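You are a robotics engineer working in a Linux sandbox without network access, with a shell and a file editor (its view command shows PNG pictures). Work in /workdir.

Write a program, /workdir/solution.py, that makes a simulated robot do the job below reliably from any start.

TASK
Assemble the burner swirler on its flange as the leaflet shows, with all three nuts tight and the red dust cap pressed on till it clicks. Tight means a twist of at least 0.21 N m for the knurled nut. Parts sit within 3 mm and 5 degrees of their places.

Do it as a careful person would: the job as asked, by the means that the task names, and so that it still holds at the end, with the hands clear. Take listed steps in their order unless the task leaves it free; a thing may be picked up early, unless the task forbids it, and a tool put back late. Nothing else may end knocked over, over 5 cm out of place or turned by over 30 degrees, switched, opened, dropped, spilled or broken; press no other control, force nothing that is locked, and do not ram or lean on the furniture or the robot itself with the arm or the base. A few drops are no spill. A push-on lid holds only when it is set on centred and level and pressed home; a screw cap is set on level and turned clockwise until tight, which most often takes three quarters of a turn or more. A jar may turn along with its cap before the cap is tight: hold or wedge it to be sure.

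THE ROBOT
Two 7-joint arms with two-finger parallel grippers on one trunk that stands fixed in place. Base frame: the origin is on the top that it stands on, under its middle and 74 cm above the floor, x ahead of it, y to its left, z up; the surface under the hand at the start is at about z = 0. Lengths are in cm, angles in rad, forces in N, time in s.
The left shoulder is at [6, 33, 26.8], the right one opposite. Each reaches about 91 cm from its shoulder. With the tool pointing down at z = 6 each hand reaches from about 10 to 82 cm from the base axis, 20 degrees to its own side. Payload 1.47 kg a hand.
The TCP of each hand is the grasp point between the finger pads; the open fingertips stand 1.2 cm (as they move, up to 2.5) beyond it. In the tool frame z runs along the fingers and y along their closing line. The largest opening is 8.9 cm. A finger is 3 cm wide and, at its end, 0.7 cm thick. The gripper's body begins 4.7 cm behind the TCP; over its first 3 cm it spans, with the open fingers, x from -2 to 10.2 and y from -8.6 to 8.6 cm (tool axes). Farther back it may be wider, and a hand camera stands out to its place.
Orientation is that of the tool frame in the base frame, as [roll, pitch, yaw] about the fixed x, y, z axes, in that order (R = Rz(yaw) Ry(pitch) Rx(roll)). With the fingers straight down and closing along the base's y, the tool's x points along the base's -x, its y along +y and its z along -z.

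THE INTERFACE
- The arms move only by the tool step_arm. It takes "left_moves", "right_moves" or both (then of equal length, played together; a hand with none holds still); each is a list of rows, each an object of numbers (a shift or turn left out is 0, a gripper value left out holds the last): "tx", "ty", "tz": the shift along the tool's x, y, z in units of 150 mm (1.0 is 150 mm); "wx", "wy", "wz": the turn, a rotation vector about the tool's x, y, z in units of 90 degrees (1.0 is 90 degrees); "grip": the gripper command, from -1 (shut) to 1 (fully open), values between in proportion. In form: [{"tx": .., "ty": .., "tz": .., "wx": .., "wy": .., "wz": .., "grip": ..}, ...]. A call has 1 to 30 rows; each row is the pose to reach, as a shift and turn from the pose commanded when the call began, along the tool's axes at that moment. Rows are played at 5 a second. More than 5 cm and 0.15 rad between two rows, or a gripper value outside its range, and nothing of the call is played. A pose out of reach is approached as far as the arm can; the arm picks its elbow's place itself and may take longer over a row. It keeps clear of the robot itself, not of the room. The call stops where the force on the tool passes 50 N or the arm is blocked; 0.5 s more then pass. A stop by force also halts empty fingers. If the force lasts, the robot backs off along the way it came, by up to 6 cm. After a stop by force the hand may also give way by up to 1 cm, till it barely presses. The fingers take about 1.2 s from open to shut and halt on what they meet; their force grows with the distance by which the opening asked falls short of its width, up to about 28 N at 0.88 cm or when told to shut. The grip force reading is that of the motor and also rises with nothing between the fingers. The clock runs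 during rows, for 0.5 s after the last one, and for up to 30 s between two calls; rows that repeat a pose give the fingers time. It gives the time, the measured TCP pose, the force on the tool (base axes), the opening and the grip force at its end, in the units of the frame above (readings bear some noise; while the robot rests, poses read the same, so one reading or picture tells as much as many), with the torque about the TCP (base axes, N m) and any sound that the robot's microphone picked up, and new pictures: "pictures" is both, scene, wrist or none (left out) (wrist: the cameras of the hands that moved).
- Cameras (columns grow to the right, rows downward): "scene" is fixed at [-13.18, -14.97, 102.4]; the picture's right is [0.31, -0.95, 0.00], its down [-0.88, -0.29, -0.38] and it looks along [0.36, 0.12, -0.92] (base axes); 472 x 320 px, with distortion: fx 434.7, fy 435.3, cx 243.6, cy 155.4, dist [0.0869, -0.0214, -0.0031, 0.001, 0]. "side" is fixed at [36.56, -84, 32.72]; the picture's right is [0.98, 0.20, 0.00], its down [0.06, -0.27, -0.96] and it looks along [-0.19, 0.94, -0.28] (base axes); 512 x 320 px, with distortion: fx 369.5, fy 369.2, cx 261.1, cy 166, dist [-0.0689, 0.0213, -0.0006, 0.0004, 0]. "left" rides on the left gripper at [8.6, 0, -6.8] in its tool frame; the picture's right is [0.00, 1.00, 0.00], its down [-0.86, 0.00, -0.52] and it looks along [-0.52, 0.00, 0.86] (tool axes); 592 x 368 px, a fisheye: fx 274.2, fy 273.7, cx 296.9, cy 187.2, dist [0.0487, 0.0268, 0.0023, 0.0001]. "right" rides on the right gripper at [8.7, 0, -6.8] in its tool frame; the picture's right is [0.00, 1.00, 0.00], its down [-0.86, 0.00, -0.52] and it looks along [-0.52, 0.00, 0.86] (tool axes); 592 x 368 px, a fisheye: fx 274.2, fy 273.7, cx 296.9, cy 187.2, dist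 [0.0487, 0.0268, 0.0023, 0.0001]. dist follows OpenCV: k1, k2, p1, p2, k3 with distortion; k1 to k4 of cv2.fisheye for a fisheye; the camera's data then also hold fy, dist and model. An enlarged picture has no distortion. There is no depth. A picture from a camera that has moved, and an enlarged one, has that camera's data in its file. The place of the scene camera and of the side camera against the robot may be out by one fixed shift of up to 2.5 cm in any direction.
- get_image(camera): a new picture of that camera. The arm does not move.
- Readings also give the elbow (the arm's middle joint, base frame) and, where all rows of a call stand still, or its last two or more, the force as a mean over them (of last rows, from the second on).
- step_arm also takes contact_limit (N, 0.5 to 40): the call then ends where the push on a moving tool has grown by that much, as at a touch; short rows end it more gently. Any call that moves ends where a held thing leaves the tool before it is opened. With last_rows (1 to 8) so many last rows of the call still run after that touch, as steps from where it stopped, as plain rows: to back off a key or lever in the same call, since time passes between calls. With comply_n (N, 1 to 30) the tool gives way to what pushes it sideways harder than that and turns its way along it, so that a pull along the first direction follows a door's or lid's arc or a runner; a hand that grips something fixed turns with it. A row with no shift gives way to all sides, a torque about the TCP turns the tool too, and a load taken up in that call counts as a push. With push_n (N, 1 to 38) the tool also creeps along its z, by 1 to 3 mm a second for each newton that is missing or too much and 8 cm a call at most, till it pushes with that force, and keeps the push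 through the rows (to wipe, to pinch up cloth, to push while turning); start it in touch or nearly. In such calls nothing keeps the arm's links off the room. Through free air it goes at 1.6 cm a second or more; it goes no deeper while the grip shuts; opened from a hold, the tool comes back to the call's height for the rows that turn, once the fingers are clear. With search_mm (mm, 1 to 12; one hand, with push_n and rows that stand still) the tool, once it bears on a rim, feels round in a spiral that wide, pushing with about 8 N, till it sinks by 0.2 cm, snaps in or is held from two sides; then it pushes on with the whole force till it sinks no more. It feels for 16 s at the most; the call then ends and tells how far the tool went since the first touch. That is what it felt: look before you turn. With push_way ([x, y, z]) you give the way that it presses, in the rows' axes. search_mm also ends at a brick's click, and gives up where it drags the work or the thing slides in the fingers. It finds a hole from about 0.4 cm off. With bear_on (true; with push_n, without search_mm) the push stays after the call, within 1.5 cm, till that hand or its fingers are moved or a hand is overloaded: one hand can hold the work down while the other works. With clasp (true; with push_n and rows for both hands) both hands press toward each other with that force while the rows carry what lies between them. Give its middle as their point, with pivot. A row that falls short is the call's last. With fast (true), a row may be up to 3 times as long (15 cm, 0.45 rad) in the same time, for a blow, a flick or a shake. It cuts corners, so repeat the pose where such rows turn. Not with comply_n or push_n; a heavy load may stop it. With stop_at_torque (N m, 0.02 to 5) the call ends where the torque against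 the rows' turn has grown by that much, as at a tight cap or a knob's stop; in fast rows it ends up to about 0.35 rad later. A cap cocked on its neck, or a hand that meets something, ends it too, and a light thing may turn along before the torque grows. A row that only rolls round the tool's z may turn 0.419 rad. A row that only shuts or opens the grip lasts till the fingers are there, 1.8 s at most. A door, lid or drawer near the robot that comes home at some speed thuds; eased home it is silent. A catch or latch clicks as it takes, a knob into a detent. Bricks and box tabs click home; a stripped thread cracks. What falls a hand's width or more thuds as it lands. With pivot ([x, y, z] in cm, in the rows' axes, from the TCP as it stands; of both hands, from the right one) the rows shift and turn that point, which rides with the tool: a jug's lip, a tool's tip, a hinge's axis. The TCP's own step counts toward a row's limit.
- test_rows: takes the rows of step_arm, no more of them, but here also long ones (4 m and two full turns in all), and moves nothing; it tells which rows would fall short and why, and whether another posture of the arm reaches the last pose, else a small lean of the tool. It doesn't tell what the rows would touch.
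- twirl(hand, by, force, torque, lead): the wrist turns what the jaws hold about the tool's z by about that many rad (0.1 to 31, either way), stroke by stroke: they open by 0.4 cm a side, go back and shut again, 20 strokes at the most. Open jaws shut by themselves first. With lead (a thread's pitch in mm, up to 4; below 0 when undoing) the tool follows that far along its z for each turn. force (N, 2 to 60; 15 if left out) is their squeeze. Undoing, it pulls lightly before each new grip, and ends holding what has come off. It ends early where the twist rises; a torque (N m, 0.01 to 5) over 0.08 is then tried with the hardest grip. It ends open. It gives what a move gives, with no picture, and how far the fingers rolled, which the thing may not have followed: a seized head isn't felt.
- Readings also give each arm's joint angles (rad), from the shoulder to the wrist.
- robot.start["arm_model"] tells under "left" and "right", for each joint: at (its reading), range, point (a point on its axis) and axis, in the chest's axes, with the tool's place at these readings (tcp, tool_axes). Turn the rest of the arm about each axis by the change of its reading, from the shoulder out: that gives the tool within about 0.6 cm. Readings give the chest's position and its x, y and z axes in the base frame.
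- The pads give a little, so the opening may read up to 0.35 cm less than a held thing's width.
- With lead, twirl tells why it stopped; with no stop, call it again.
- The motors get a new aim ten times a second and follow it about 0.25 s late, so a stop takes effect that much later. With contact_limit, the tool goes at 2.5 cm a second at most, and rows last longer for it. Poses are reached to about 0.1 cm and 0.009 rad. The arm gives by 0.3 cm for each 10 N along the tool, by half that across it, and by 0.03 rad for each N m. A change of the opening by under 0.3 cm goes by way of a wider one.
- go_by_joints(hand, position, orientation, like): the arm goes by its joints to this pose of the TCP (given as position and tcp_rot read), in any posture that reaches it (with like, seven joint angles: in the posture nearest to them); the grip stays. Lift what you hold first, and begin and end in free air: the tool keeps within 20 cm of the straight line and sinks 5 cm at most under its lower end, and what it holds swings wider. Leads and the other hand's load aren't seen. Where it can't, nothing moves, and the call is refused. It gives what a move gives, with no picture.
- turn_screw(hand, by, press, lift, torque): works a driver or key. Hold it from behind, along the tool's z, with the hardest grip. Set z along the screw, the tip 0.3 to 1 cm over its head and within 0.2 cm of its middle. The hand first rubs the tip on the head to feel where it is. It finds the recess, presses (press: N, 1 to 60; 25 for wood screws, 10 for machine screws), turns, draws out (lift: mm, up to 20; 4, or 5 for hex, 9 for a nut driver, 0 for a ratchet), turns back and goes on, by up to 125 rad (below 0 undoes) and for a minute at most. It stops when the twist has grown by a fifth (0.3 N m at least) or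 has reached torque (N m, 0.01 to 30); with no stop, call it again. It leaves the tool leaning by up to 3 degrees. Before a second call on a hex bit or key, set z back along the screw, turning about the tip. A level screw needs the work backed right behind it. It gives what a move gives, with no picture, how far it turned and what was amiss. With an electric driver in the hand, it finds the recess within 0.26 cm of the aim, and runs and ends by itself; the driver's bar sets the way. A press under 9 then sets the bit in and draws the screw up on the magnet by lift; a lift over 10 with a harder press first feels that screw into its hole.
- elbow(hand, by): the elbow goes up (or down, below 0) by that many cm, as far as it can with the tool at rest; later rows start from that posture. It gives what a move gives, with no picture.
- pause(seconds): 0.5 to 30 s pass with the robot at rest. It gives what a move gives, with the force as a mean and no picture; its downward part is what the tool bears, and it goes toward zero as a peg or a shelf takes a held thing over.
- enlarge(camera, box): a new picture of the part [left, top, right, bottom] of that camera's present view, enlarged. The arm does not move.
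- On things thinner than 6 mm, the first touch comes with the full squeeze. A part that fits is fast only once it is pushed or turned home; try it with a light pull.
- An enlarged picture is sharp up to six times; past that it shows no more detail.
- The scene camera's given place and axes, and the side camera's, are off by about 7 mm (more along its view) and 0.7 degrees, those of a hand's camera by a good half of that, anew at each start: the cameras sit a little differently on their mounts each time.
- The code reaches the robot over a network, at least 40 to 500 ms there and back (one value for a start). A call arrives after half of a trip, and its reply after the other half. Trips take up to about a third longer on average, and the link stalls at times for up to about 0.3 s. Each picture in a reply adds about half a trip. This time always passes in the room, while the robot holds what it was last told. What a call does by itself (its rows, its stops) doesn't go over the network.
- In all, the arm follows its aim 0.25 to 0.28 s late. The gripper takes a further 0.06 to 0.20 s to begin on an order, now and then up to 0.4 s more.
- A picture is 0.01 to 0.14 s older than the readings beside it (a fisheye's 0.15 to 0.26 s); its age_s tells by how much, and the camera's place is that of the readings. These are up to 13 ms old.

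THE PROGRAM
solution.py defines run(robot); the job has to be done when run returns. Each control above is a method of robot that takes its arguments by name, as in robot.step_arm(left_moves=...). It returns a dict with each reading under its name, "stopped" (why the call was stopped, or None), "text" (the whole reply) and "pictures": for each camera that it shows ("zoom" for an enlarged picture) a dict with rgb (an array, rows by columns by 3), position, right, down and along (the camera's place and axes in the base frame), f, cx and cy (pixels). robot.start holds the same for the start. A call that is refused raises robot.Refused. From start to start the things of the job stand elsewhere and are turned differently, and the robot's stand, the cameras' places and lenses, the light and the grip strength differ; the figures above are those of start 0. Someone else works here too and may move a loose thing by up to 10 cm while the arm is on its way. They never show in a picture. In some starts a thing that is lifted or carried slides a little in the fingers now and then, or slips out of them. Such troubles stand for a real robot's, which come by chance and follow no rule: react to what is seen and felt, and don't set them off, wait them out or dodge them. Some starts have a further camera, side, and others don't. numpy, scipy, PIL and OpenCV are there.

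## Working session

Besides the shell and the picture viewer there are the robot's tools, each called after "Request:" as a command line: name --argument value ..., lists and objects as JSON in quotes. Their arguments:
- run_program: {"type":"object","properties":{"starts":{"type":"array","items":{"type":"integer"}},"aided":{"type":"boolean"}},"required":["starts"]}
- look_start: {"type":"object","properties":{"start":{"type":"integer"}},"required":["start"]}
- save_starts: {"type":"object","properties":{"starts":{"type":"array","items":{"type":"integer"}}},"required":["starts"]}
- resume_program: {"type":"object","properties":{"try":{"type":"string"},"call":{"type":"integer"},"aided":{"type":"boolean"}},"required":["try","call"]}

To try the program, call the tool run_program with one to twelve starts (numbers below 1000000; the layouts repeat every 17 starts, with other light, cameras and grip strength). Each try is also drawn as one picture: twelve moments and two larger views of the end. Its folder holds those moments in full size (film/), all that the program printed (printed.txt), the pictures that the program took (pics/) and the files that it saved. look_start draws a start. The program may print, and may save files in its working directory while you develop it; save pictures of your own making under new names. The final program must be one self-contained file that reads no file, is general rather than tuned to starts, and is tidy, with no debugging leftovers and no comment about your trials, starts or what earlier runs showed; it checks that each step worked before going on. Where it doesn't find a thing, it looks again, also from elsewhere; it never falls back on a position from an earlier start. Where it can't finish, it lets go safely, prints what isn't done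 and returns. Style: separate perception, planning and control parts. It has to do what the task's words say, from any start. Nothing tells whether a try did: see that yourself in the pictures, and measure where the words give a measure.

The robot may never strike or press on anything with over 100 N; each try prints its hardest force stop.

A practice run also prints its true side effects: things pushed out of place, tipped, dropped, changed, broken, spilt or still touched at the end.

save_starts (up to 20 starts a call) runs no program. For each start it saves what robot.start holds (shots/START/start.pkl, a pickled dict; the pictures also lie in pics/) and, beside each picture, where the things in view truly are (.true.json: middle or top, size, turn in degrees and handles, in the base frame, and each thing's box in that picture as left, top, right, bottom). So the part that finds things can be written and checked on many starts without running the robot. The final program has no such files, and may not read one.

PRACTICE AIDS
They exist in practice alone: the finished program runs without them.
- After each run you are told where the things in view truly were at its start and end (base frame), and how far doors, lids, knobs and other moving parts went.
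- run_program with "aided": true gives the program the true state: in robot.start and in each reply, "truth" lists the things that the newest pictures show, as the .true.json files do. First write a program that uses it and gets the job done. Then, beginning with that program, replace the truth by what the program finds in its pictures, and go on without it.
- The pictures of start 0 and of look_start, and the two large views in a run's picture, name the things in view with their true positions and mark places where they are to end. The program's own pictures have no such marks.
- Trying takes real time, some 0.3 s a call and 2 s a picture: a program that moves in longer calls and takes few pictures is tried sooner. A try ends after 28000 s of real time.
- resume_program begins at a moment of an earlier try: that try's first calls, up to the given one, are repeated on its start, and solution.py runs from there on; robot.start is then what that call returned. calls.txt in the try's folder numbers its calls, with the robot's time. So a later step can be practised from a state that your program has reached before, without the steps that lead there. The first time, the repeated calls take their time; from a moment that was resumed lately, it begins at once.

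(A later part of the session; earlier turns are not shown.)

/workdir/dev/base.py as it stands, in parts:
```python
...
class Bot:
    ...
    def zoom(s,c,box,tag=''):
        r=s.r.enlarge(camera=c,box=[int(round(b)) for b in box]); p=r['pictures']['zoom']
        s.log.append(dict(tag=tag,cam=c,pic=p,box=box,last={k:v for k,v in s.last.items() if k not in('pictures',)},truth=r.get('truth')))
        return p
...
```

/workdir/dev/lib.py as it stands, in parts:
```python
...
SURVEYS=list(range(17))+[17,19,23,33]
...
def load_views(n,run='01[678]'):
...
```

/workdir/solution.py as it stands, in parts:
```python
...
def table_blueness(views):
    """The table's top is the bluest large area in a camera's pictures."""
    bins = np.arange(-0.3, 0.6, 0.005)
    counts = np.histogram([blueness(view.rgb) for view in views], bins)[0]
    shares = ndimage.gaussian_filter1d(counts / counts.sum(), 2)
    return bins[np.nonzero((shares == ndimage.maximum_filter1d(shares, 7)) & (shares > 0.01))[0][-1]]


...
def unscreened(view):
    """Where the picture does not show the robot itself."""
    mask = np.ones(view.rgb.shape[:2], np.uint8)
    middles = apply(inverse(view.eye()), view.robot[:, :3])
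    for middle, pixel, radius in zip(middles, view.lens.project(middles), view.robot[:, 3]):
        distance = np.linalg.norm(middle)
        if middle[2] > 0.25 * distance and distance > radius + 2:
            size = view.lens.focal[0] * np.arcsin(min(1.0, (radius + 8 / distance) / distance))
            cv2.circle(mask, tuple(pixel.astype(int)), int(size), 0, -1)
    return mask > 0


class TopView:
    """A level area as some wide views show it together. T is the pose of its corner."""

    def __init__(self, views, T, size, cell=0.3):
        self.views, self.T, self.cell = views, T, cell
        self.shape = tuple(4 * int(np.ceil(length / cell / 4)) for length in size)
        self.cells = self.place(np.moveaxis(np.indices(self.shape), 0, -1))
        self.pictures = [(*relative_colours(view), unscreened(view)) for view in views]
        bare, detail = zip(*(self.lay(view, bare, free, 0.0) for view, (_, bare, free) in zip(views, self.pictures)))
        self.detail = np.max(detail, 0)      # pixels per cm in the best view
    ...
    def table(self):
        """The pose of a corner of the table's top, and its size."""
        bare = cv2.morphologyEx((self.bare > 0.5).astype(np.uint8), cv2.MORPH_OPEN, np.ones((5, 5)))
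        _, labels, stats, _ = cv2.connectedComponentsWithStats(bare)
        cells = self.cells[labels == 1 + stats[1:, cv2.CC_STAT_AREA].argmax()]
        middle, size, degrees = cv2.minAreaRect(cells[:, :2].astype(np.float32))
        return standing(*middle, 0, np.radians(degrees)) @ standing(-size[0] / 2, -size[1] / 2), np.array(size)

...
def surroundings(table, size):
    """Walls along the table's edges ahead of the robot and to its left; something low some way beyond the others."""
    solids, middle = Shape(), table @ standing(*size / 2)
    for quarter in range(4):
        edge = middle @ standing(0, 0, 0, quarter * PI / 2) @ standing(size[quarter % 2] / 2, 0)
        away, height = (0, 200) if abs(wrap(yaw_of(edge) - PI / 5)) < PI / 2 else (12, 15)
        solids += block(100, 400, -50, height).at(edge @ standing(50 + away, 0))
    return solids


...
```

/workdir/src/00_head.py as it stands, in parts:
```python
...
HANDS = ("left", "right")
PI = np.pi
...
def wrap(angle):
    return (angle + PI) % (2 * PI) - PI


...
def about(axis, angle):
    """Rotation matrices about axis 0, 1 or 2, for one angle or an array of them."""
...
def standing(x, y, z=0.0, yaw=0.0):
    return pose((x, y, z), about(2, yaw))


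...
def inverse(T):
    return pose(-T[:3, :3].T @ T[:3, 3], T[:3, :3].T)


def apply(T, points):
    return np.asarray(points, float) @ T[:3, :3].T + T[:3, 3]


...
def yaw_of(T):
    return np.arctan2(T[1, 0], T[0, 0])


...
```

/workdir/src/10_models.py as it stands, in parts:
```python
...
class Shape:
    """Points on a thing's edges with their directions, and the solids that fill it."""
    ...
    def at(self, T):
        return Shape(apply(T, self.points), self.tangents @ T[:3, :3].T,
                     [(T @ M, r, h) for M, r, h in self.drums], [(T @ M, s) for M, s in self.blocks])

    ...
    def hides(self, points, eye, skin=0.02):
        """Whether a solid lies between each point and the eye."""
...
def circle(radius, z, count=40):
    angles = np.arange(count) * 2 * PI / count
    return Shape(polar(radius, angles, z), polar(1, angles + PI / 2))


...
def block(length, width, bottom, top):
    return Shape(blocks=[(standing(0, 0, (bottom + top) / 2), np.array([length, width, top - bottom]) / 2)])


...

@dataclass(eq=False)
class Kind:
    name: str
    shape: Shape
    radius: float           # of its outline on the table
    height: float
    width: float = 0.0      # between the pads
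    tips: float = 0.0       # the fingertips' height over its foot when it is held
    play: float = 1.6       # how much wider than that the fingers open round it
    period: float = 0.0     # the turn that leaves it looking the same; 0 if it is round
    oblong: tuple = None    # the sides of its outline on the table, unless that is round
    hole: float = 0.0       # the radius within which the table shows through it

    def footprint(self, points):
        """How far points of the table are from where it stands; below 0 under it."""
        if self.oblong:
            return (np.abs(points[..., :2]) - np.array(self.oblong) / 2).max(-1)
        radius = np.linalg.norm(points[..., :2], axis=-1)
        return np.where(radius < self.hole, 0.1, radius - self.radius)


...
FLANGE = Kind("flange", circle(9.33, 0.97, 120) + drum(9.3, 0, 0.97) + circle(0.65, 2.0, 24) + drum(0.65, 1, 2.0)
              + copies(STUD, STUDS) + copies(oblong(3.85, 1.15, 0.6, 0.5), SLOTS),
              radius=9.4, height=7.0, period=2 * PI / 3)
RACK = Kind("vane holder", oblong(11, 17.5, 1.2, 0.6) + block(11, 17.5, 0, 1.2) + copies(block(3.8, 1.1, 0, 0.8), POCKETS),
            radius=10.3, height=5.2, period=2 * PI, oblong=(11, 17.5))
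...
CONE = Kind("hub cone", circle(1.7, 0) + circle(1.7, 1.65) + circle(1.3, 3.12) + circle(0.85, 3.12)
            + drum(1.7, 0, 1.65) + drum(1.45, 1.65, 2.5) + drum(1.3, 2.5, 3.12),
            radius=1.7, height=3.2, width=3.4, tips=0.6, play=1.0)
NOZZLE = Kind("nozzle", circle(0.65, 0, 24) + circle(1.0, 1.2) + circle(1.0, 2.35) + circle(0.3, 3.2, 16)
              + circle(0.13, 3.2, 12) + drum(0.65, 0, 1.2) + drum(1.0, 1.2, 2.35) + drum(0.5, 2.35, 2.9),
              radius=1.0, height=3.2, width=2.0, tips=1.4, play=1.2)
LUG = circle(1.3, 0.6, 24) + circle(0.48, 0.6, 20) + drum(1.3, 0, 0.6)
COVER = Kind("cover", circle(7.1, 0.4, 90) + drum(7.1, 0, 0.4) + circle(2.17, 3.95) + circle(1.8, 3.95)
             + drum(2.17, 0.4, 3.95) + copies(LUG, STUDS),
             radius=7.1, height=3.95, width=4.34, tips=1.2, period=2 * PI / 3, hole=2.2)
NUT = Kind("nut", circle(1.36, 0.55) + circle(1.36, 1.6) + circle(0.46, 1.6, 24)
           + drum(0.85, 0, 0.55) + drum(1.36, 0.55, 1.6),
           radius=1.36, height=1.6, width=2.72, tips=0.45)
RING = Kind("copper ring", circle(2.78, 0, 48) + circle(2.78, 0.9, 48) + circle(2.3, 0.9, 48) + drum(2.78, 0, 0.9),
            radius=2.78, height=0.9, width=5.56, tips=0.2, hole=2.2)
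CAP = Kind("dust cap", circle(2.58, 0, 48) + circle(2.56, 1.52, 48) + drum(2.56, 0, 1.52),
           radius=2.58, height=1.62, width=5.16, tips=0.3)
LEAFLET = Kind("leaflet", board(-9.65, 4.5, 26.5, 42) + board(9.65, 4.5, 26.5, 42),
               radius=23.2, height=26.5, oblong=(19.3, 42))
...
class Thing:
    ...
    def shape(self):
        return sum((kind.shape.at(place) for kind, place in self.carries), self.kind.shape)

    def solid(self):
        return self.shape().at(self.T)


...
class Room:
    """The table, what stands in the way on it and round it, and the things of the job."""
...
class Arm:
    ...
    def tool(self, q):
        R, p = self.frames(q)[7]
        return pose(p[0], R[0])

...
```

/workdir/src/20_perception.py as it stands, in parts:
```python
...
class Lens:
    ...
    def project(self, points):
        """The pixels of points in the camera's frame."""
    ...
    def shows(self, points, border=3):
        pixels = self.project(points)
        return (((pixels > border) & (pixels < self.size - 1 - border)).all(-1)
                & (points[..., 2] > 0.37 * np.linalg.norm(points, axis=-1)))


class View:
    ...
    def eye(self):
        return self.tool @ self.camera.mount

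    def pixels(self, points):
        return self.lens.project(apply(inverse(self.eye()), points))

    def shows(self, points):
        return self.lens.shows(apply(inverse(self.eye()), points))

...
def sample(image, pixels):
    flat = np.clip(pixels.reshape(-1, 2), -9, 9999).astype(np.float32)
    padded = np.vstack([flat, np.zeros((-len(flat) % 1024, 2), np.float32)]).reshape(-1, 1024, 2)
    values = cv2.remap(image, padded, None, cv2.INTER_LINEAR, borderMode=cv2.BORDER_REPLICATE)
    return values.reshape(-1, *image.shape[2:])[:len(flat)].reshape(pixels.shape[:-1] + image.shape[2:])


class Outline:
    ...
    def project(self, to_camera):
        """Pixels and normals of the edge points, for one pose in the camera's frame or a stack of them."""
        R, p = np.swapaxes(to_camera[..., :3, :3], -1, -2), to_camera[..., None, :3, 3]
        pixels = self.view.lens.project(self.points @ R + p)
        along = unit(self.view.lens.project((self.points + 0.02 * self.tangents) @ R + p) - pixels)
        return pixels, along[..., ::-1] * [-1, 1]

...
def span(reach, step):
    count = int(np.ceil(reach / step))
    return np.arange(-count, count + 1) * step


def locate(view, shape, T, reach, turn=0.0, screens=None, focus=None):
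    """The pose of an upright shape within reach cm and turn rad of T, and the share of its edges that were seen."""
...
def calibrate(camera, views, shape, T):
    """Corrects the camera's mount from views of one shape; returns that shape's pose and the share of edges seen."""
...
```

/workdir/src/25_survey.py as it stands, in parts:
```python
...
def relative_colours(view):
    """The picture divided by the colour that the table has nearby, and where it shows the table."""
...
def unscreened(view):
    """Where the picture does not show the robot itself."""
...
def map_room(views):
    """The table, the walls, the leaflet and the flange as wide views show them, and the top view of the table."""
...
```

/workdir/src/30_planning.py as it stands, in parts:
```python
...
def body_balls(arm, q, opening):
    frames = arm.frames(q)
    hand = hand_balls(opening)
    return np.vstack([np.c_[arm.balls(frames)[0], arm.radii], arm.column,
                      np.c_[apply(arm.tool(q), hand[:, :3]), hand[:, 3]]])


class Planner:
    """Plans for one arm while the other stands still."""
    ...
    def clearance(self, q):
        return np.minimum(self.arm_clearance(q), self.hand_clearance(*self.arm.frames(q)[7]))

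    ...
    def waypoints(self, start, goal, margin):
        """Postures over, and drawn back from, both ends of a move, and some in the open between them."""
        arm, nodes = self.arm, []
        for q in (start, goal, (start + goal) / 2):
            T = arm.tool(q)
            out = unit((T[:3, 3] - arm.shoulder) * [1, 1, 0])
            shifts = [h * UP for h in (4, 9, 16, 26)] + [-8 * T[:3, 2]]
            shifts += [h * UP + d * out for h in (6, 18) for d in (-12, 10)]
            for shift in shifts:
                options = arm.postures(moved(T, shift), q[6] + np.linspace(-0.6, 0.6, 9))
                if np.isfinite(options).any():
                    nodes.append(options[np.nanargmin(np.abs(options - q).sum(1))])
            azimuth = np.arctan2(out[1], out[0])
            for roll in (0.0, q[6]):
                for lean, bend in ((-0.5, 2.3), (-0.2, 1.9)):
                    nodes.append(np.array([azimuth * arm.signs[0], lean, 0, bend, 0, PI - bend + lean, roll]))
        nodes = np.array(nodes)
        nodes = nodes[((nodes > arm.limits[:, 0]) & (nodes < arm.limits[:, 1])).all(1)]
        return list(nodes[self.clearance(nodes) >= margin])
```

View /workdir/tmp/a.png

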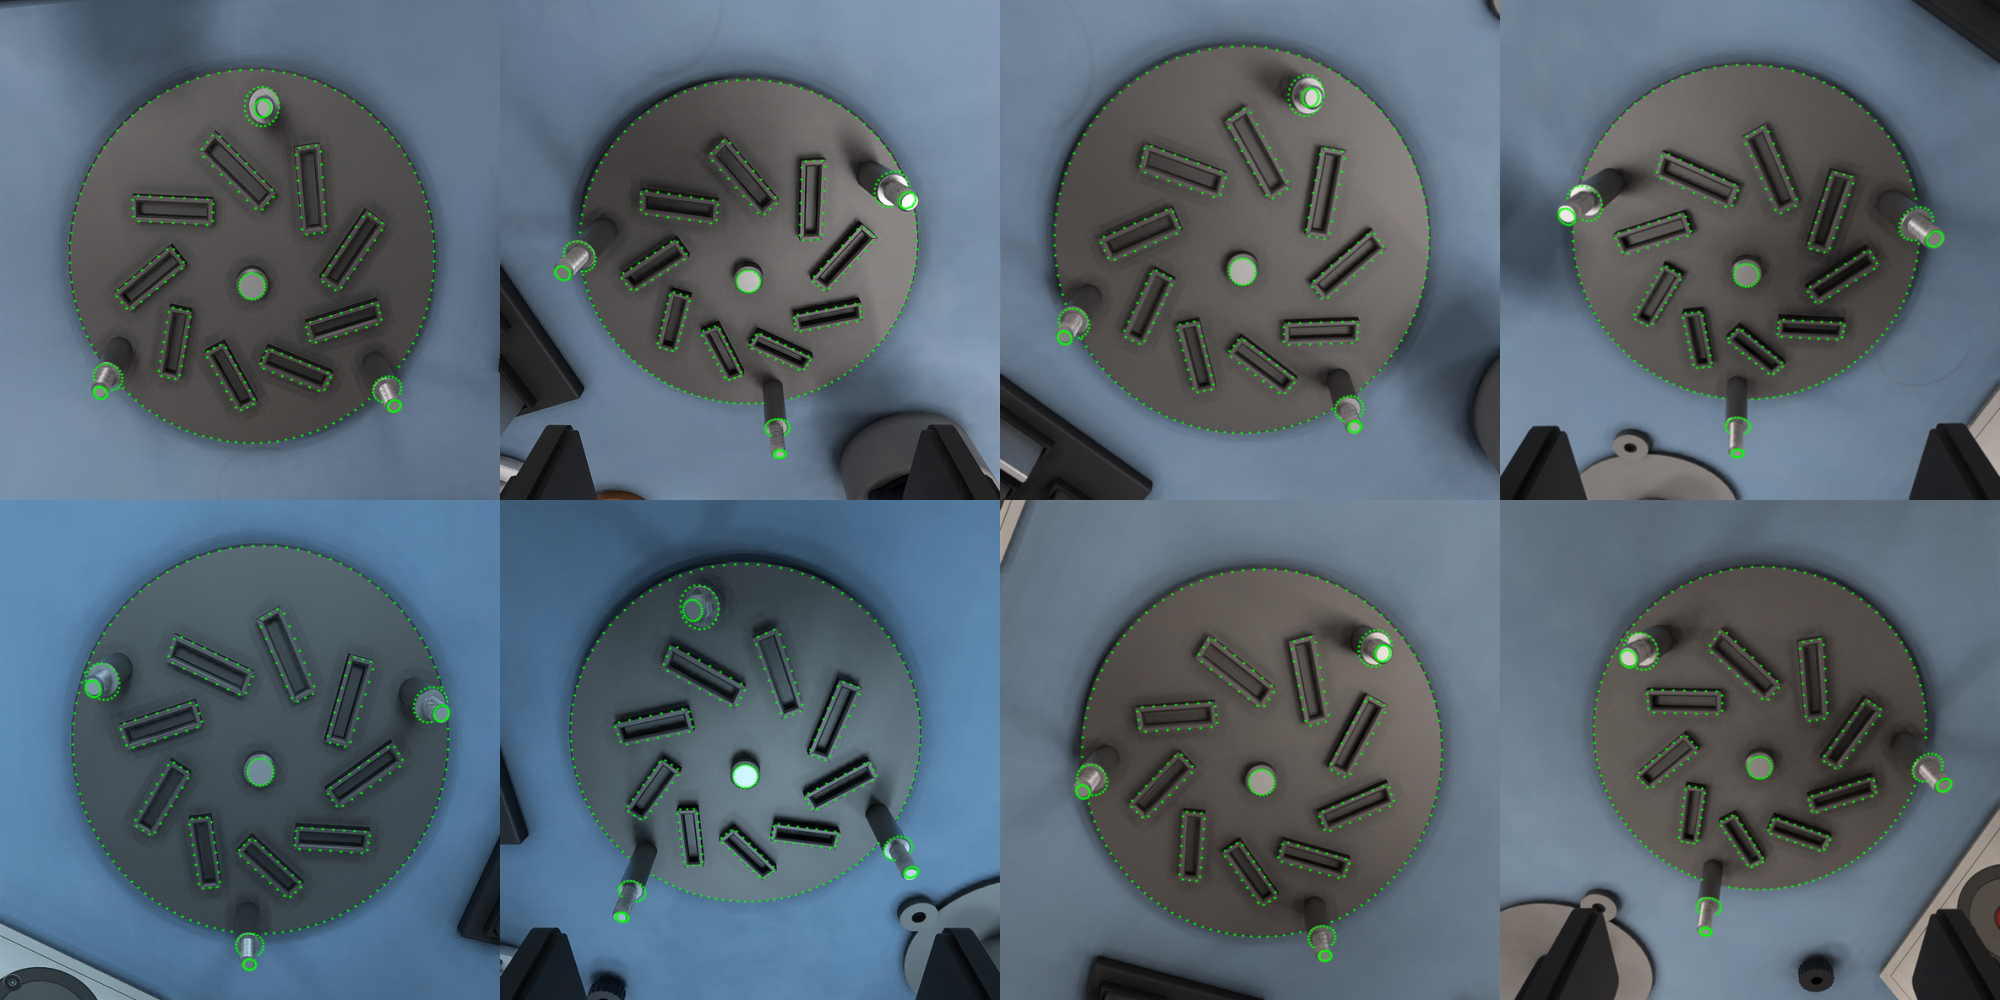

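```bash
cd /workdir && cat > tmp/v.py <<'E'
exec(open('/workdir/dev/lib.py').read())
d,cams,arms,views=load_views(16,'019')
room,top=map_room(views[:8]); F=room.things[0].T
r=d['log'][-1]['readings']; print(len(d['log']),r['left_joint angles'],r['right_joint angles'])
print(open(glob.glob('runs/019_start16/calls.txt')[0]).read()[-600:])
ql=np.array([-1.27,-0.8,-0.02,2.31,-0.02,1.63,1.6]); qr=np.array(r['right_joint angles'])
pl=Planner(arms['right'],room,body_balls(arms['left'],ql,8.9),8.9)
for az in np.arange(-1.6,1.1,0.2):
    out=[]
    for lean,bend in ((-0.8,2.3),(-0.5,2.3),(-0.2,1.9),(-1.0,2.5),(-1.2,2.4)):
        q=np.array([[az,lean,0,bend,0,PI-bend+lean,roll] for roll in (0,1.6,2.8)]); out.append(pl.clearance(q))
    print(round(az,1),np.array(out).round(1).tolist())
for lean,bend in ((-0.8,2.3),(-0.5,2.3),(-0.2,1.9),(-1.0,2.5),(-1.2,2.4)): print(arms['right'].tool(np.array([0,lean,0,bend,0,PI-bend+lean,0]))[:3,2:].T)
E
python3 tmp/v.py
```

```text
15 [0.946, -0.515, -0.082, 2.724, -0.047, 0.93, -2.32] [-1.538, -0.803, -0.019, 2.316, -0.014, 1.627, 1.587]
3 s get_image
23 38.2 s go_by_joints
24 39.5 s pause
25 39.8 s get_image
26 42.6 s go_by_joints
27 44.0 s pause
28 44.3 s get_image
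29 49.8 s go_by_joints
30 51.2 s go_by_joints
31 57.1 s go_by_joints
32 58.4 s pause
33 58.7 s enlarge
34 62.0 s go_by_joints
35 63.3 s pause
36 63.6 s enlarge
37 67.1 s go_by_joints
38 68.3 s pause
39 68.6 s enlarge
40 70.2 s go_by_joints
41 71.5 s pause
42 71.8 s enlarge
43 74.6 s go_by_joints
44 75.8 s pause
45 76.1 s enlarge
46 79.0 s go_by_joints
47 80.3 s pause
48 80.6 s enlarge
49 83.5 s go_by_joints
50 84.8 s pause
51 85.0 s enlarge
52 90.5 s go_by_joints

-1.6 [[-5.3, -2.9, -5.4], [-12.4, -11.0, -11.9], [-14.0, -12.4, -11.8], [1.0, 2.5, 1.1], [4.5, 4.5, 4.5]]
-1.4 [[-10.0, -8.1, -10.1], [-18.5, -17.9, -17.8], [-21.4, -19.6, -17.8], [-2.5, -1.7, -2.6], [2.8, 2.8, 2.8]]
-1.2 [[-13.3, -12.0, -13.3], [-22.7, -23.0, -22.0], [-26.9, -25.0, -22.4], [-4.8, -4.8, -5.1], [3.1, 3.1, 3.1]]
-1.0 [[-14.9, -14.3, -14.9], [-25.0, -26.2, -24.2], [-30.4, -28.4, -25.3], [-5.9, -6.6, -6.4], [4.1, 4.1, 4.1]]
-0.8 [[-14.9, -15.0, -15.0], [-25.3, -27.2, -26.0], [-31.7, -29.7, -27.0], [-5.7, -7.1, -6.3], [7.5, 7.5, 7.5]]
-0.6 [[-15.0, -14.5, -15.0], [-25.2, -26.4, -25.9], [-30.7, -28.8, -26.9], [-6.0, -6.8, -5.3], [9.9, 7.9, 8.5]]
-0.4 [[-13.6, -12.3, -13.6], [-23.2, -23.7, -23.7], [-27.5, -25.8, -24.7], [-5.1, -5.1, -4.5], [9.9, 8.8, 8.8]]
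-0.2 [[-10.6, -8.6, -10.6], [-19.2, -18.9, -19.5], [-22.3, -20.7, -20.7], [-2.9, -2.1, -2.4], [10.5, 10.3, 9.7]]
-0.0 [[-6.1, -5.1, -6.2], [-13.4, -12.8, -13.5], [-15.2, -15.5, -15.2], [0.4, 1.1, 0.8], [11.8, 11.3, 11.3]]
0.2 [[-0.4, -1.2, -0.4], [-6.0, -7.2, -6.1], [-7.4, -9.3, -8.2], [4.8, 3.7, 5.1], [13.2, 11.6, 13.2]]
0.4 [[5.8, 3.8, 6.2], [1.7, -0.3, 1.6], [0.6, -1.7, 0.1], [9.2, 7.1, 9.9], [13.2, 12.5, 13.2]]
0.6 [[12.0, 9.6, 12.4], [10.0, 7.6, 10.2], [9.5, 6.9, 9.5], [13.2, 11.2, 13.2], [13.2, 13.2, 13.2]]
0.8 [[13.2, 13.2, 13.2], [13.2, 13.2, 13.2], [13.2, 13.2, 13.2], [13.2, 13.2, 13.2], [13.2, 13.2, 13.2]]
1.0 [[12.4, 12.4, 12.4], [13.2, 13.2, 13.2], [13.2, 13.2, 13.2], [11.5, 11.5, 11.5], [10.7, 10.7, 10.7]]
[[  1.     0.     0.03]
 [ 46.69 -32.99  69.46]]
[[  0.84   0.    -0.54]
 [ 56.54 -32.99  47.87]]
[[  0.39   0.    -0.92]
 [ 56.89 -32.99  40.07]]
[[  0.91   0.     0.42]
 [ 37.07 -32.99  74.39]]
[[  0.68   0.     0.74]
 [ 20.76 -32.99  85.29]]
```

```bash
cd /workdir && sed -i 's/PI-bend+lean/PI-bend-lean/g; s/(-1.0,2.5),(-1.2,2.4)/(-1.0,2.5),(-1.05,2.3)/g' tmp/v.py && python3 tmp/v.py | tail -24
```

```text
-1.6 [[2.0, 4.2, 4.4], [-4.5, -2.3, -2.1], [-10.4, -8.2, -8.0], [5.1, 7.3, 7.5], [6.9, 6.9, 6.9]]
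-1.4 [[-2.3, 0.2, 1.2], [-10.0, -7.5, -6.5], [-17.1, -14.6, -13.6], [1.3, 3.8, 4.8], [5.0, 5.7, 5.7]]
-1.2 [[-5.6, -2.9, -1.1], [-14.2, -11.5, -9.7], [-22.1, -19.4, -17.6], [-1.5, 1.2, 3.0], [2.7, 5.4, 6.2]]
-1.0 [[-7.6, -4.8, -2.6], [-16.8, -14.0, -11.8], [-25.2, -22.4, -20.2], [-3.3, -0.4, 1.7], [1.2, 4.0, 6.2]]
-0.8 [[-8.4, -5.5, -3.2], [-17.8, -15.0, -12.6], [-26.4, -23.6, -21.2], [-3.9, -1.1, 1.3], [0.6, 3.5, 5.8]]
-0.6 [[-7.8, -5.0, -2.6], [-17.1, -14.3, -11.9], [-25.5, -22.8, -20.3], [-3.4, -0.7, 1.8], [1.0, 3.8, 6.2]]
-0.4 [[-6.0, -3.4, -1.5], [-14.7, -12.1, -10.3], [-22.7, -20.1, -18.2], [-1.8, 0.8, 2.6], [2.4, 5.0, 6.8]]
-0.2 [[-2.9, -0.6, -0.2], [-10.7, -8.4, -8.1], [-17.9, -15.6, -15.2], [0.8, 3.2, 3.5], [4.6, 7.0, 7.3]]
-0.0 [[1.3, 1.5, 2.1], [-5.4, -5.2, -4.6], [-11.5, -11.3, -10.6], [4.5, 4.6, 5.3], [7.7, 7.9, 8.5]]
0.2 [[6.3, 4.0, 5.3], [1.1, -1.2, 0.1], [-3.7, -6.0, -4.6], [8.7, 6.4, 7.8], [11.2, 8.9, 10.3]]
0.4 [[9.8, 7.3, 9.4], [5.8, 3.7, 4.4], [3.1, 0.5, 2.6], [11.5, 9.0, 9.5], [13.2, 10.7, 12.7]]
0.6 [[13.2, 11.3, 13.2], [8.2, 9.6, 7.9], [9.0, 8.0, 9.0], [13.2, 9.5, 9.5], [13.2, 11.7, 13.2]]
0.8 [[13.2, 13.2, 13.2], [13.2, 12.8, 13.2], [13.2, 13.2, 13.2], [13.2, 9.5, 9.5], [13.2, 11.7, 13.2]]
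1.0 [[12.4, 12.4, 12.4], [13.2, 13.2, 13.2], [13.2, 13.2, 13.2], [11.5, 9.5, 9.5], [11.3, 11.3, 11.3]]
[[  0.     0.    -1.  ]
 [ 29.85 -32.99  36.46]]
[[  0.     0.    -1.  ]
 [ 39.27 -32.99  30.13]]
[[  0.     0.    -1.  ]
 [ 47.88 -32.99  35.16]]
[[ -0.     0.    -1.  ]
 [ 25.39 -32.99  32.53]]
[[  0.     0.    -1.  ]
 [ 20.85 -32.99  39.42]]
```

```bash
cd /workdir && python3 - <<'E'
s=open('src/30_planning.py').read()
s=s.replace('''                for lean, bend in ((-0.5, 2.3), (-0.2, 1.9)):
                    nodes.append(np.array([azimuth * arm.signs[0], lean, 0, bend, 0, PI - bend + lean, roll]))''','''                for lean, bend in ((-1.05, 2.3), (-0.65, 2.2), (-0.2, 1.9)):
                    nodes.append(np.array([azimuth * arm.signs[0], lean, 0, bend, 0, PI - bend - lean, roll]))''')
open('src/30_planning.py','w').write(s)
E
cat >> dev/lib.py <<'E'
def calibrated(n,run):
    d,cams,arms,views=load_views(n,run)
    room,top=map_room(views[:8]); F=room.things[0].T
    for h in HANDS:
        vs=[v for v in views if v.hand==h and v.tag=='cal']
        if vs:
            best=max([locate(v,FLANGE.shape,F,1.2,PI/3) for v in vs[:2]],key=lambda f:f[1])
            calibrate(cams[h],vs,FLANGE.shape,best[0])
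    return d,cams,arms,[v for v in views if v.tag!='cal']
E
cat > tmp/v.py <<'E'
exec(open('/workdir/dev/lib.py').read())
for n in (0,6,19):
    d,cams,arms,views=calibrated(n,'019')
    pics=[(*relative_colours(v),unscreened(v)) for v in views]
    for t in d['truth']:
        nm=t['name']; k={'burner flange':FLANGE,'hub cone':CONE,'fuel nozzle':NOZZLE,'outlet cover':COVER,'copper seal ring':RING,'knurled nut':NUT}.get(nm)
        if k is None: continue
        c=np.array(t['centre']); r={FLANGE:7.5,COVER:5,RING:2.5}.get(k,0.6*k.radius); z={FLANGE:1,COVER:.4}.get(k,0.65*k.height)
        pts=c*[1,1,0]+circle(r,z).points; out=[]
        for v,(col,b,free) in zip(views,pics):
            if v.shows(pts).all() and sample(free.astype(np.float32),v.pixels(pts)).min()>0.9:
                w=np.median(sample(col,v.pixels(pts)),0)
                out.append('%.2f,%.2f,%.2f'%(w.mean(),np.log(w[0]/w[2]),np.log(w[1]/w[2])))
        print(n,nm,' | '.join(out))
E
python3 tmp/v.py
```

```text
0 burner flange 0.58,0.37,0.17 | 0.68,0.37,0.17 | 0.57,0.37,0.16 | 0.80,0.34,0.16 | 0.70,0.36,0.16
0 hub cone 0.88,0.35,0.16 | 1.09,0.37,0.17 | 1.07,0.36,0.16 | 1.01,0.35,0.16 | 1.00,0.36,0.16
0 fuel nozzle 0.92,1.01,0.61 | 0.91,1.03,0.68 | 0.78,1.17,0.76 | 0.83,1.30,0.87 | 0.76,1.32,0.90
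0 outlet cover 0.95,0.36,0.16 | 0.95,0.36,0.17 | 0.97,0.35,0.16 | 0.96,0.35,0.16
0 copper seal ring 0.72,0.96,0.39 | 0.57,0.91,0.33 | 0.62,0.76,0.28 | 1.00,0.96,0.42 | 1.03,0.88,0.44
0 knurled nut 0.53,0.25,0.08 | 0.52,0.25,0.07 | 0.51,0.26,0.08 | 0.39,0.16,0.04 | 0.45,0.20,0.06
0 knurled nut 0.39,0.27,0.08 | 0.50,0.27,0.09 | 0.52,0.28,0.09 | 0.39,0.23,0.05
6 burner flange 0.61,0.36,0.16 | 0.65,0.36,0.16 | 0.59,0.37,0.16
6 hub cone 0.82,0.35,0.16 | 0.93,0.33,0.14
6 fuel nozzle 0.82,0.98,0.60 | 0.88,1.17,0.79 | 0.81,1.23,0.82 | 0.83,1.22,0.81
6 outlet cover 0.95,0.37,0.16 | 0.97,0.34,0.15 | 0.96,0.35,0.16
6 copper seal ring 0.71,0.79,0.29 | 0.82,0.98,0.40 | 0.84,1.02,0.42
6 knurled nut 0.32,0.20,0.04 | 0.39,0.23,0.06
6 knurled nut 0.32,0.26,0.06 | 0.31,0.27,0.06 | 0.33,0.29,0.07 | 0.39,0.29,0.07 | 0.28,0.14,0.02
19 burner flange 0.70,0.36,0.15 | 0.86,0.36,0.16 | 0.68,0.36,0.16
19 hub cone 0.65,0.32,0.14 | 0.60,0.32,0.14 | 0.60,0.29,0.13
19 fuel nozzle 0.89,0.38,0.21 | 1.03,1.31,0.90
19 outlet cover 0.87,0.38,0.18 | 0.95,0.36,0.16 | 0.89,0.38,0.17 | 0.90,0.36,0.16
19 copper seal ring 0.71,0.58,0.23 | 0.78,0.98,0.41 | 0.79,0.93,0.38
19 knurled nut 0.26,0.23,0.04 | 0.26,0.17,0.04 | 0.24,0.20,0.05 | 0.47,0.28,0.08 | 0.54,0.28,0.09 | 0.54,0.28,0.09
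19 knurled nut 0.26,0.28,0.07 | 0.28,0.29,0.09 | 0.25,0.27,0.07 | 0.28,0.18,0.04 | 0.35,0.24,0.07 | 0.29,0.21,0.06
```

```bash
cd /workdir && cat > src/25_survey.py <<'E'


# ======================================================================
# Perception, from above: the table, what stands in the way, and where the parts are
# ======================================================================

def blueness(rgb):
    return (rgb[..., 2] - rgb[..., 0]) / (rgb[..., 2] + rgb[..., 0] + 20)


def table_blueness(views):
    """The table's top is the bluest large area in a camera's pictures."""
    bins = np.arange(-0.3, 0.6, 0.005)
    counts = np.histogram([blueness(view.rgb) for view in views], bins)[0]
    shares = ndimage.gaussian_filter1d(counts / counts.sum(), 2)
    return bins[np.nonzero((shares == ndimage.maximum_filter1d(shares, 7)) & (shares > 0.01))[0][-1]]


def local_mean(values, mask, blur):
    small = np.dstack([values * mask[..., None], mask])
    small = cv2.resize(small, None, fx=0.25, fy=0.25, interpolation=cv2.INTER_AREA)
    small = cv2.GaussianBlur(small, (0, 0), blur / 4) + 0.01 * cv2.GaussianBlur(small, (0, 0), blur) + 1e-6
    return cv2.resize(small[..., :-1] / small[..., -1:], mask.shape[::-1])


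def colour_masks(view):
    """Where a wide picture shows bare table and each colour of the parts, judged against the table nearby."""
    rgb = cv2.GaussianBlur(view.rgb, (0, 0), 0.7) + 2
    bare = np.abs(blueness(rgb) - view.camera.blue) < 0.06
    for blur in (40, 16):
        relative = rgb / local_mean(rgb, bare.astype(np.float32), blur)
        light = relative.mean(2)
        bare &= light > 0.68
    warmth = np.log(relative[..., 0] / relative[..., 2]) - 0.36     # 0 for grey
    yellow = np.log(relative[..., 1] / relative[..., 2]) - 0.16
    warm, plain = warmth > 0.25, ~bare & (warmth < 0.25) & (warmth > -0.28)
    pale = np.clip((light - 0.4) / 0.25, 0, 1)
    return {"bare": bare, "red": warm & (yellow < 0.15 * warmth), "brass": warm & (yellow > 0.53 * warmth),
            "copper": warm & (yellow > 0.12 * warmth) & (yellow < 0.58 * warmth),
            "grey": plain * pale, "black": plain * np.clip((0.8 - light) / 0.25, 0, 1)}


def unscreened(view):
    """Where the picture does not show the robot itself."""
    mask = np.ones(view.rgb.shape[:2], np.uint8)
    middles = apply(inverse(view.eye()), view.robot[:, :3])
    for middle, pixel, radius in zip(middles, view.lens.project(middles), view.robot[:, 3]):
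        distance = np.linalg.norm(middle)
        if middle[2] > 0.25 * distance and distance > radius + 2:
            size = view.lens.focal[0] * np.arcsin(min(1.0, (radius + 8 / distance) / distance))
            cv2.circle(mask, tuple(pixel.astype(int)), int(size), 0, -1)
    return mask > 0


def detail_at(points, eye, lens, screens):
    """How many pixels come to a cm of the table at each point; 0 where it is hidden or seen too flatly."""
    ray = eye - points
    distance = np.linalg.norm(ray, axis=-1)
    steep = np.maximum(ray[..., 2] / distance, 0)
    hidden = screens.hides(points.reshape(-1, 3), eye).reshape(steep.shape)
    return lens.focal[0] * np.sqrt(steep) / distance * (steep > 0.42) * ~hidden


class TopView:
    """A level area as some wide views show it together. T is the pose of its corner."""

    def __init__(self, views, T, size, cell, screens=None):
        self.views, self.T, self.cell, self.screens = views, T, cell, screens or Shape()
        self.shape = tuple(4 * int(np.ceil(length / cell / 4)) for length in size)
        self.cells = self.place(np.moveaxis(np.indices(self.shape), 0, -1))
        self.masks = [{"free": unscreened(view), **colour_masks(view)} for view in views]
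        bare, self.details = self.layers("bare", 0.0)
        self.detail = self.details.max(0)
        self.bare = (bare * (self.details > 0.4 * self.detail)).max(0)

    def place(self, index, z=0.0):
        index = np.asarray(index, float)
        return apply(self.T, np.concatenate([self.cell * index, np.full(index.shape[:-1] + (1,), z)], -1))

    def layers(self, colour, z):
        """Each view's mask of a colour laid on the level z, and that view's detail there."""
        coarse = self.place(4 * np.moveaxis(np.indices(np.array(self.shape) // 4), 0, -1) + 1.5, z)
        layers = []
        for view, masks in zip(self.views, self.masks):
            detail = detail_at(coarse, view.eye()[:3, 3], view.lens, self.screens)
            fine = cv2.resize(np.dstack([view.pixels(coarse), detail]).astype(np.float32), self.shape[::-1])
            image = np.dstack([masks[colour], masks["free"]]).astype(np.float32)
            laid = cv2.remap(image, fine[..., :2].copy(), None, cv2.INTER_LINEAR)
            layers.append((laid[..., 0], fine[..., 2] * (laid[..., 1] > 0.99)))
        return np.moveaxis(np.array(layers), 1, 0)

    def table(self):
        """The pose of a corner of the table's top, and its size."""
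        bare = cv2.morphologyEx((self.bare > 0.5).astype(np.uint8), cv2.MORPH_OPEN, np.ones((5, 5)))
        _, labels, stats, _ = cv2.connectedComponentsWithStats(bare)
        cells = self.cells[labels == 1 + stats[1:, cv2.CC_STAT_AREA].argmax()]
        middle, size, degrees = cv2.minAreaRect(cells[:, :2].astype(np.float32))
        return standing(*middle, 0, np.radians(degrees)) @ standing(-size[0] / 2, -size[1] / 2), np.array(size)

    def match(self, kind):
        """At each cell: how well a kind's footprint has its colour and is ringed by bare table, and at which yaw."""
        inside = 1 - self.bare
        if kind.colour:
            shares, details = self.layers(kind.colour, 0.55 * kind.height)
            inside = (shares * details ** 4).sum(0) / ((details ** 4).sum(0) + 1e-6)
        steps = span(kind.radius + 2, self.cell)
        points = np.stack(np.meshgrid(steps, steps, [0.0], indexing="ij"), -1)[:, :, 0]
        best, best_yaw = np.zeros(self.shape, np.float32), np.zeros(self.shape)
        for yaw in np.arange(0, PI, 0.7 / kind.radius) if kind.oblong else [0.0]:
            gap = kind.footprint(points @ about(2, yaw))
            means = [cv2.filter2D(image, -1, (mask / mask.sum()).astype(np.float32), borderType=cv2.BORDER_CONSTANT)
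                     for image, mask in ((inside, gap < 0), (self.bare, (gap > 0.6) & (gap < 1.4)))]
            score = means[0] ** (2 if kind.colour else 4) * means[1]
            best_yaw[score > best] = yaw
            best = np.maximum(best, score)
        return best, best_yaw

    def find(self, kind, count, known=()):
        """Up to count things of a kind, other than those known."""
        score, yaw = self.match(kind)
        found = []
        while len(found) < count:
            for thing in [*known, *found]:
                score[thing.kind.footprint(apply(inverse(thing.T), self.cells)) < 0.5 * min(kind.radius, 3)] = 0
                score[np.linalg.norm(self.cells - thing.T[:3, 3], axis=-1) < thing.kind.hole + 1] = 0
            index = np.unravel_index(score.argmax(), self.shape)
            if score[index] < (0.15 if kind.colour else 0.35):
                break
            found.append(Thing(kind, standing(*self.place(index), yaw_of(self.T) + yaw[index])))
            found[-1].score = score[index]
        return found

    def best_view(self, thing):
        near = np.linalg.norm(self.cells - thing.T[:3, 3], axis=-1) < thing.kind.radius
        return self.views[self.details[:, near].mean(1).argmax()]

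    def clutter(self, known):
        """On a 1 cm grid, the distance to the large covered areas that the known things do not account for."""
        covered = (self.bare < 0.5) & (self.detail > 0)
        for thing in known:
            covered &= thing.kind.footprint(apply(inverse(thing.T), self.cells)) > 1.5
        side = int(7 / self.cell)
        covered = ndimage.binary_opening(covered, np.ones((side, side)))
        gaps = np.minimum(ndimage.distance_transform_edt(~covered) * self.cell, 99) if covered.any() else covered + 99.0
        return ndimage.zoom(gaps, self.cell, order=1)


def surroundings(table, size):
    """Walls along the table's edges ahead of the robot and to its left; something low some way beyond the others."""
    solids, middle = Shape(), table @ standing(*size / 2)
    for quarter in range(4):
        edge = middle @ standing(0, 0, 0, quarter * PI / 2) @ standing(size[quarter % 2] / 2, 0)
        away, height = (0, 200) if abs(wrap(yaw_of(edge) - PI / 5)) < PI / 2 else (12, 15)
        solids += block(100, 400, -50, height).at(edge @ standing(50 + away, 0))
    return solids


def map_room(views, wanted, known=()):
    """The room as wide views show it, with up to so many more things of each wanted kind; and its top view."""
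    table, size = TopView(views, standing(-45, -85), (160, 200), 0.6).table()
    leaflets = TopView(views, table, size, 0.6).find(LEAFLET, 1)
    for leaflet in leaflets:
        leaflet.T = leaflet.T @ standing(0, 0, 0, PI * (leaflet.T[:2, 0] @ leaflet.T[:2, 3] < 0))
    screens = sum((leaflet.solid() for leaflet in leaflets), Shape())
    top = TopView(views, table, size, 0.3, screens)
    things = list(known)
    for kind, count in wanted:
        things += top.find(kind, count, things + leaflets)
    return Room(table, size, surroundings(table, size) + screens, top.clutter(things + leaflets), things), top
E
python3 - <<'E'
s=open('/workdir/src/10_models.py').read()
s=s.replace('''    hole: float = 0.0       # the radius within which the table shows through it
''','''    hole: float = 0.0       # the radius within which the table shows through it
    colour: str = None      # tells the small parts apart
''')
s=s.replace("width=3.4, tips=0.6, play=1.0)","width=3.4, tips=0.6, play=1.0, colour=\"grey\")")
s=s.replace("width=2.0, tips=1.4, play=1.2)","width=2.0, tips=1.4, play=1.2, colour=\"brass\")")
s=s.replace("width=2.72, tips=0.45)","width=2.72, tips=0.45, colour=\"black\")")
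s=s.replace("width=5.56, tips=0.2, hole=2.2)","width=5.56, tips=0.2, hole=2.2, colour=\"copper\")")
s=s.replace("width=5.16, tips=0.3)","width=5.16, tips=0.3, colour=\"red\")")
s=s.replace('''

@dataclass(eq=False)
class Thing:''','''# What stands on the table at the start, and how many of each.
KIT = [(FLANGE, 1), (COVER, 1), (RACK, 1), (CAP, 1), (RING, 1), (NOZZLE, 1), (CONE, 1), (NUT, 3)]


@dataclass(eq=False)
class Thing:''')
open('/workdir/src/10_models.py','w').write(s)
s=open('/workdir/dev/lib.py').read()
s=s.replace("room,top=map_room(views[:8]); F","room,top=map_room(views[:8],KIT[:1]); F")
s+='''
NAMES={'burner flange':FLANGE,'hub cone':CONE,'fuel nozzle':NOZZLE,'outlet cover':COVER,'copper seal ring':RING,'knurled nut':NUT}
def report(d,room):
    out=[]
    for th in room.things:
        ts=[t for t in d['truth'] if NAMES.get(t['name']) is th.kind]
        e=min([np.linalg.norm(th.T[:2,3]-t['centre'][:2]) for t in ts],default=9)
        out.append('%s %.2f %s'%(th.kind.name.split()[-1],getattr(th,'score',0),'%.1f'%e if e<2 else th.T[:2,3].round(1)))
    return ' | '.join(out)
'''
open('/workdir/dev/lib.py','w').write(s)
E
cat > tmp/v.py <<'E'
exec(open('/workdir/dev/lib.py').read())
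for n in (0,6,19):
    d,cams,arms,views=calibrated(n,'019'); t=time.time()
    room,top=map_room(views,KIT); print(n,report(d,room),'%.1f'%(time.time()-t))
for n in SURVEYS:
    d,cams,arms,views=load_views(n); t=time.time()
    room,top=map_room(views,KIT); print(n,report(d,room),'%.1f'%(time.time()-t))
E
python3 tmp/v.py
```

```text
0 flange 0.94 0.0 | cover 0.81 1.1 | holder 1.00 [19.8 28.7] | cap 0.91 [ 22.5 -33.1] | ring 0.74 0.1 | nozzle 0.80 0.1 | cone 0.60 0.1 | nut 0.74 0.2 | nut 0.70 [ 26.1 -40.3] | nut 0.66 0.2 2.5
6 flange 0.99 0.1 | cover 0.79 1.0 | holder 0.95 [48.1 38.4] | cap 0.95 [  1.9 -10.9] | ring 0.85 0.1 | nozzle 0.67 0.1 | cone 0.72 0.6 | nut 0.60 0.2 | nut 0.45 [11.4 14.4] | nut 0.41 0.4 2.7
19 flange 0.93 0.1 | cover 0.81 1.0 | holder 0.98 [25.2 41.6] | cap 0.91 [ 39.9 -25.3] | ring 0.69 0.2 | nozzle 0.62 [46.5 64.1] | cone 0.58 [32.4 81.2] | nut 0.78 [ 13.8 -17.8] | nut 0.53 0.2 | nut 0.43 0.1 2.5
0 flange 0.72 0.0 | cover 0.57 0.9 | holder 0.70 [20.1 29.3] | cap 0.79 [ 22.2 -33.1] | ring 0.49 0.2 | nozzle 0.68 0.1 | cone 0.64 [ 63.6 -25.6] | nut 0.44 0.2 | nut 0.43 0.2 | nut 0.40 [ 26.1 -40.3] 3.3
1 flange 0.93 0.4 | cover 0.61 1.0 | holder 1.00 [55.6 33.9] | cap 0.93 [ 8.1 14.6] | ring 0.78 0.4 | nozzle 0.67 0.3 | cone 0.63 0.1 | nut 0.67 0.2 | nut 0.54 [ 13.6 -10.6] | nut 0.49 0.2 3.2
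2 flange 0.79 0.1 | cover 0.53 1.3 | holder 0.85 [25.2 41.3] | cap 0.85 [ 39.8 -25.5] | ring 0.38 0.5 | nozzle 0.67 [ 60.3 -40.9] | cone 0.64 [ 68.6 -20.8] | nut 0.53 [ 4.8 45.1] | nut 0.50 0.3 | nut 0.41 [ 13.7 -17.5] 3.3
3 flange 0.90 0.2 | cover 0.63 0.9 | holder 0.94 [31.8 38.9] | cap 0.84 [ 39.9 -36.4] | ring 0.78 0.4 | nozzle 0.66 0.1 | cone 0.67 [72.3  9.8] | nut 0.55 [ 22.2 -19.3] | nut 0.55 0.1 | nut 0.33 0.4 3.0
4 flange 0.68 0.2 | cover 0.49 [  5.1 -34. ] | holder 0.72 [23.4 42.2] | cap 0.79 [ 27.3 -22. ] | ring 0.29 0.6 | nozzle 0.85 [ 60.9 -40.3] | cone 0.67 [ 69.  -39.4] | nut 0.45 0.3 | nut 0.42 0.1 | nut 0.40 [27.3 -5.2] 3.2
5 flange 0.84 0.3 | cover 0.70 1.5 | holder 0.90 [22.5 41.6] | cap 0.89 [ 21.  -34.9] | ring 0.80 0.1 | nozzle 0.65 0.0 | cone 0.60 0.2 | nut 0.65 0.4 | nut 0.64 [ 26.7 -24.7] | nut 0.61 0.2 3.1
6 flange 0.61 0.3 | cover 0.48 2.0 | holder 0.64 [48.  38.2] | cap 0.89 [  1.9 -10.8] | ring 0.41 0.2 | nozzle 0.59 [77.5 34.2] | cone 0.66 1.0 | nut 0.54 0.1 | nut 0.45 [11.3 14.7] | nut 0.44 0.4 3.0
7 flange 0.81 0.3 | cover 0.56 0.4 | holder 0.78 [19.8 38.6] | cap 0.96 [ 27.  -29.5] | ring 0.45 0.5 | nozzle 0.75 [ 43.2 -45.7] | cone 0.78 [ 62.7 -44.5] | nut 0.61 0.1 | nut 0.60 0.2 | nut 0.53 [  5.4 -11.5] 3.1
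8 flange 0.80 0.1 | cover 0.69 1.1 | holder 0.80 [50.8 33.1] | cap 0.90 [ -4.4 -11.8] | ring 0.42 0.3 | nozzle 0.62 [77.3 34.6] | cone 0.59 [80.5 56.1] | nut 0.56 [  4.7 -11.6] | nut 0.50 0.4 | nut 0.50 0.1 3.1
9 flange 0.68 0.2 | cover 0.54 [ 5.4 33.2] | holder 0.61 [34.5 43.4] | cap 0.85 [ 14.1 -25. ] | ring 0.41 0.6 | nozzle 0.83 [ 53.4 -37. ] | cone 0.58 [22.2 -7. ] | nut 0.65 0.4 | nut 0.64 [ 27.3 -22.3] | nut 0.49 0.4 3.1
10 flange 0.71 0.4 | cover 0.52 [  5.1 -33.9] | holder 0.87 [56.6 28.1] | cap 0.78 [ 4.6 10.9] | ring 0.74 0.5 | nozzle 0.76 [78.9 32.7] | cone 0.59 [89.5 12.4] | nut 0.36 [ 0.7 20.1] | nut 0.25 0.3 | nut 0.24 0.5 3.4
11 flange 0.70 0.4 | cover 0.46 [  5.3 -33.9] | holder 0.81 [52.6 37.5] | cap 0.65 [ 18.6 -24. ] | ring 0.63 0.2 | nozzle 0.62 [78.  34.6] | cone 0.58 [53.8 13.8] | nut 0.42 [4.2 9.1] | nut 0.36 0.6 | nut 0.28 0.2 3.2
12 flange 0.73 0.0 | cover 0.63 0.8 | holder 0.61 [20.7 37.1] | cap 0.75 [ 11.4 -17.8] | ring 0.31 0.5 | nozzle 0.55 [46.8 55.1] | cone 0.63 [ -4.5 -48.4] | nut 0.43 0.4 | nut 0.38 [ 20.7 -22.3] | nut 0.36 0.1 3.4
13 flange 0.90 0.3 | cover 0.68 1.1 | holder 0.96 [43.6 37.7] | cap 0.93 [ 9.9 11.2] | ring 0.67 0.4 | nozzle 0.60 [77.8 34.1] | cone 0.76 0.3 | nut 0.72 0.0 | nut 0.66 0.1 | nut 0.50 [12.7 18.6] 3.2
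14 flange 0.78 0.2 | cover 0.62 0.9 | holder 0.71 [23.1 43.1] | cap 0.91 [ 10.2 -21.7] | ring 0.46 0.3 | nozzle 0.63 [46.8 64.7] | cone 0.61 [ 68.7 -26.2] | nut 0.53 [ 30.  -15.4] | nut 0.43 0.1 | nut 0.40 0.7 3.9
15 flange 0.67 0.1 | cover 0.59 [  5.4 -34.1] | holder 0.57 [36.  41.1] | cap 0.89 [ 35.1 -29.1] | ring 0.31 0.7 | nozzle 0.82 [ 61.6 -45.4] | cone 0.67 [ 11.8 -45.8] | nut 0.42 0.5 | nut 0.40 0.1 | nut 0.35 [ 67.3 -45. ] 4.3
16 flange 0.76 0.5 | cover 0.65 1.3 | holder 0.84 [41.5 27.2] | cap 0.91 [ -9.2 -22.2] | ring 0.59 0.1 | nozzle 0.74 [-11.9 -38.6] | cone 0.69 [-39.3 -11.2] | nut 0.65 0.3 | nut 0.63 0.5 | nut 0.60 [ 5.5 18.7] 3.3
17 flange 0.65 0.5 | cover 0.51 0.8 | holder 0.58 [  4.4 -35.1] | cap 0.77 [ 22.1 -33.1] | ring 0.41 0.4 | nozzle 0.51 [41.6 50.2] | cone 0.65 [ 12.7 -54.6] | nut 0.46 [23.7 22.4] | nut 0.45 [15.9 21.9] | nut 0.40 0.6 3.1
19 flange 0.78 0.3 | cover 0.52 1.6 | holder 0.80 [25.3 41.3] | cap 0.77 [ 39.5 -24.9] | ring 0.39 0.5 | nozzle 0.68 [ 59.7 -40. ] | cone 0.66 [ 68.6 -17.5] | nut 0.49 [ 14.  -17.8] | nut 0.43 [ 4.9 44.8] | nut 0.33 0.3 3.1
23 flange 0.78 0.2 | cover 0.65 0.9 | holder 0.91 [48.2 38.1] | cap 0.94 [  1.7 -10.5] | ring 0.62 0.3 | nozzle 0.62 0.2 | cone 0.69 0.7 | nut 0.64 0.4 | nut 0.52 0.4 | nut 0.51 [11.5 14.5] 3.3
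33 flange 0.78 0.2 | cover 0.56 [  5.1 -34. ] | holder 0.86 [41.3 26.9] | cap 0.84 [ -9.2 -21.9] | ring 0.70 0.3 | nozzle 0.67 0.1 | cone 0.68 0.6 | nut 0.52 0.4 | nut 0.49 0.3 | nut 0.48 [ 5.7 18.9] 3.2
```

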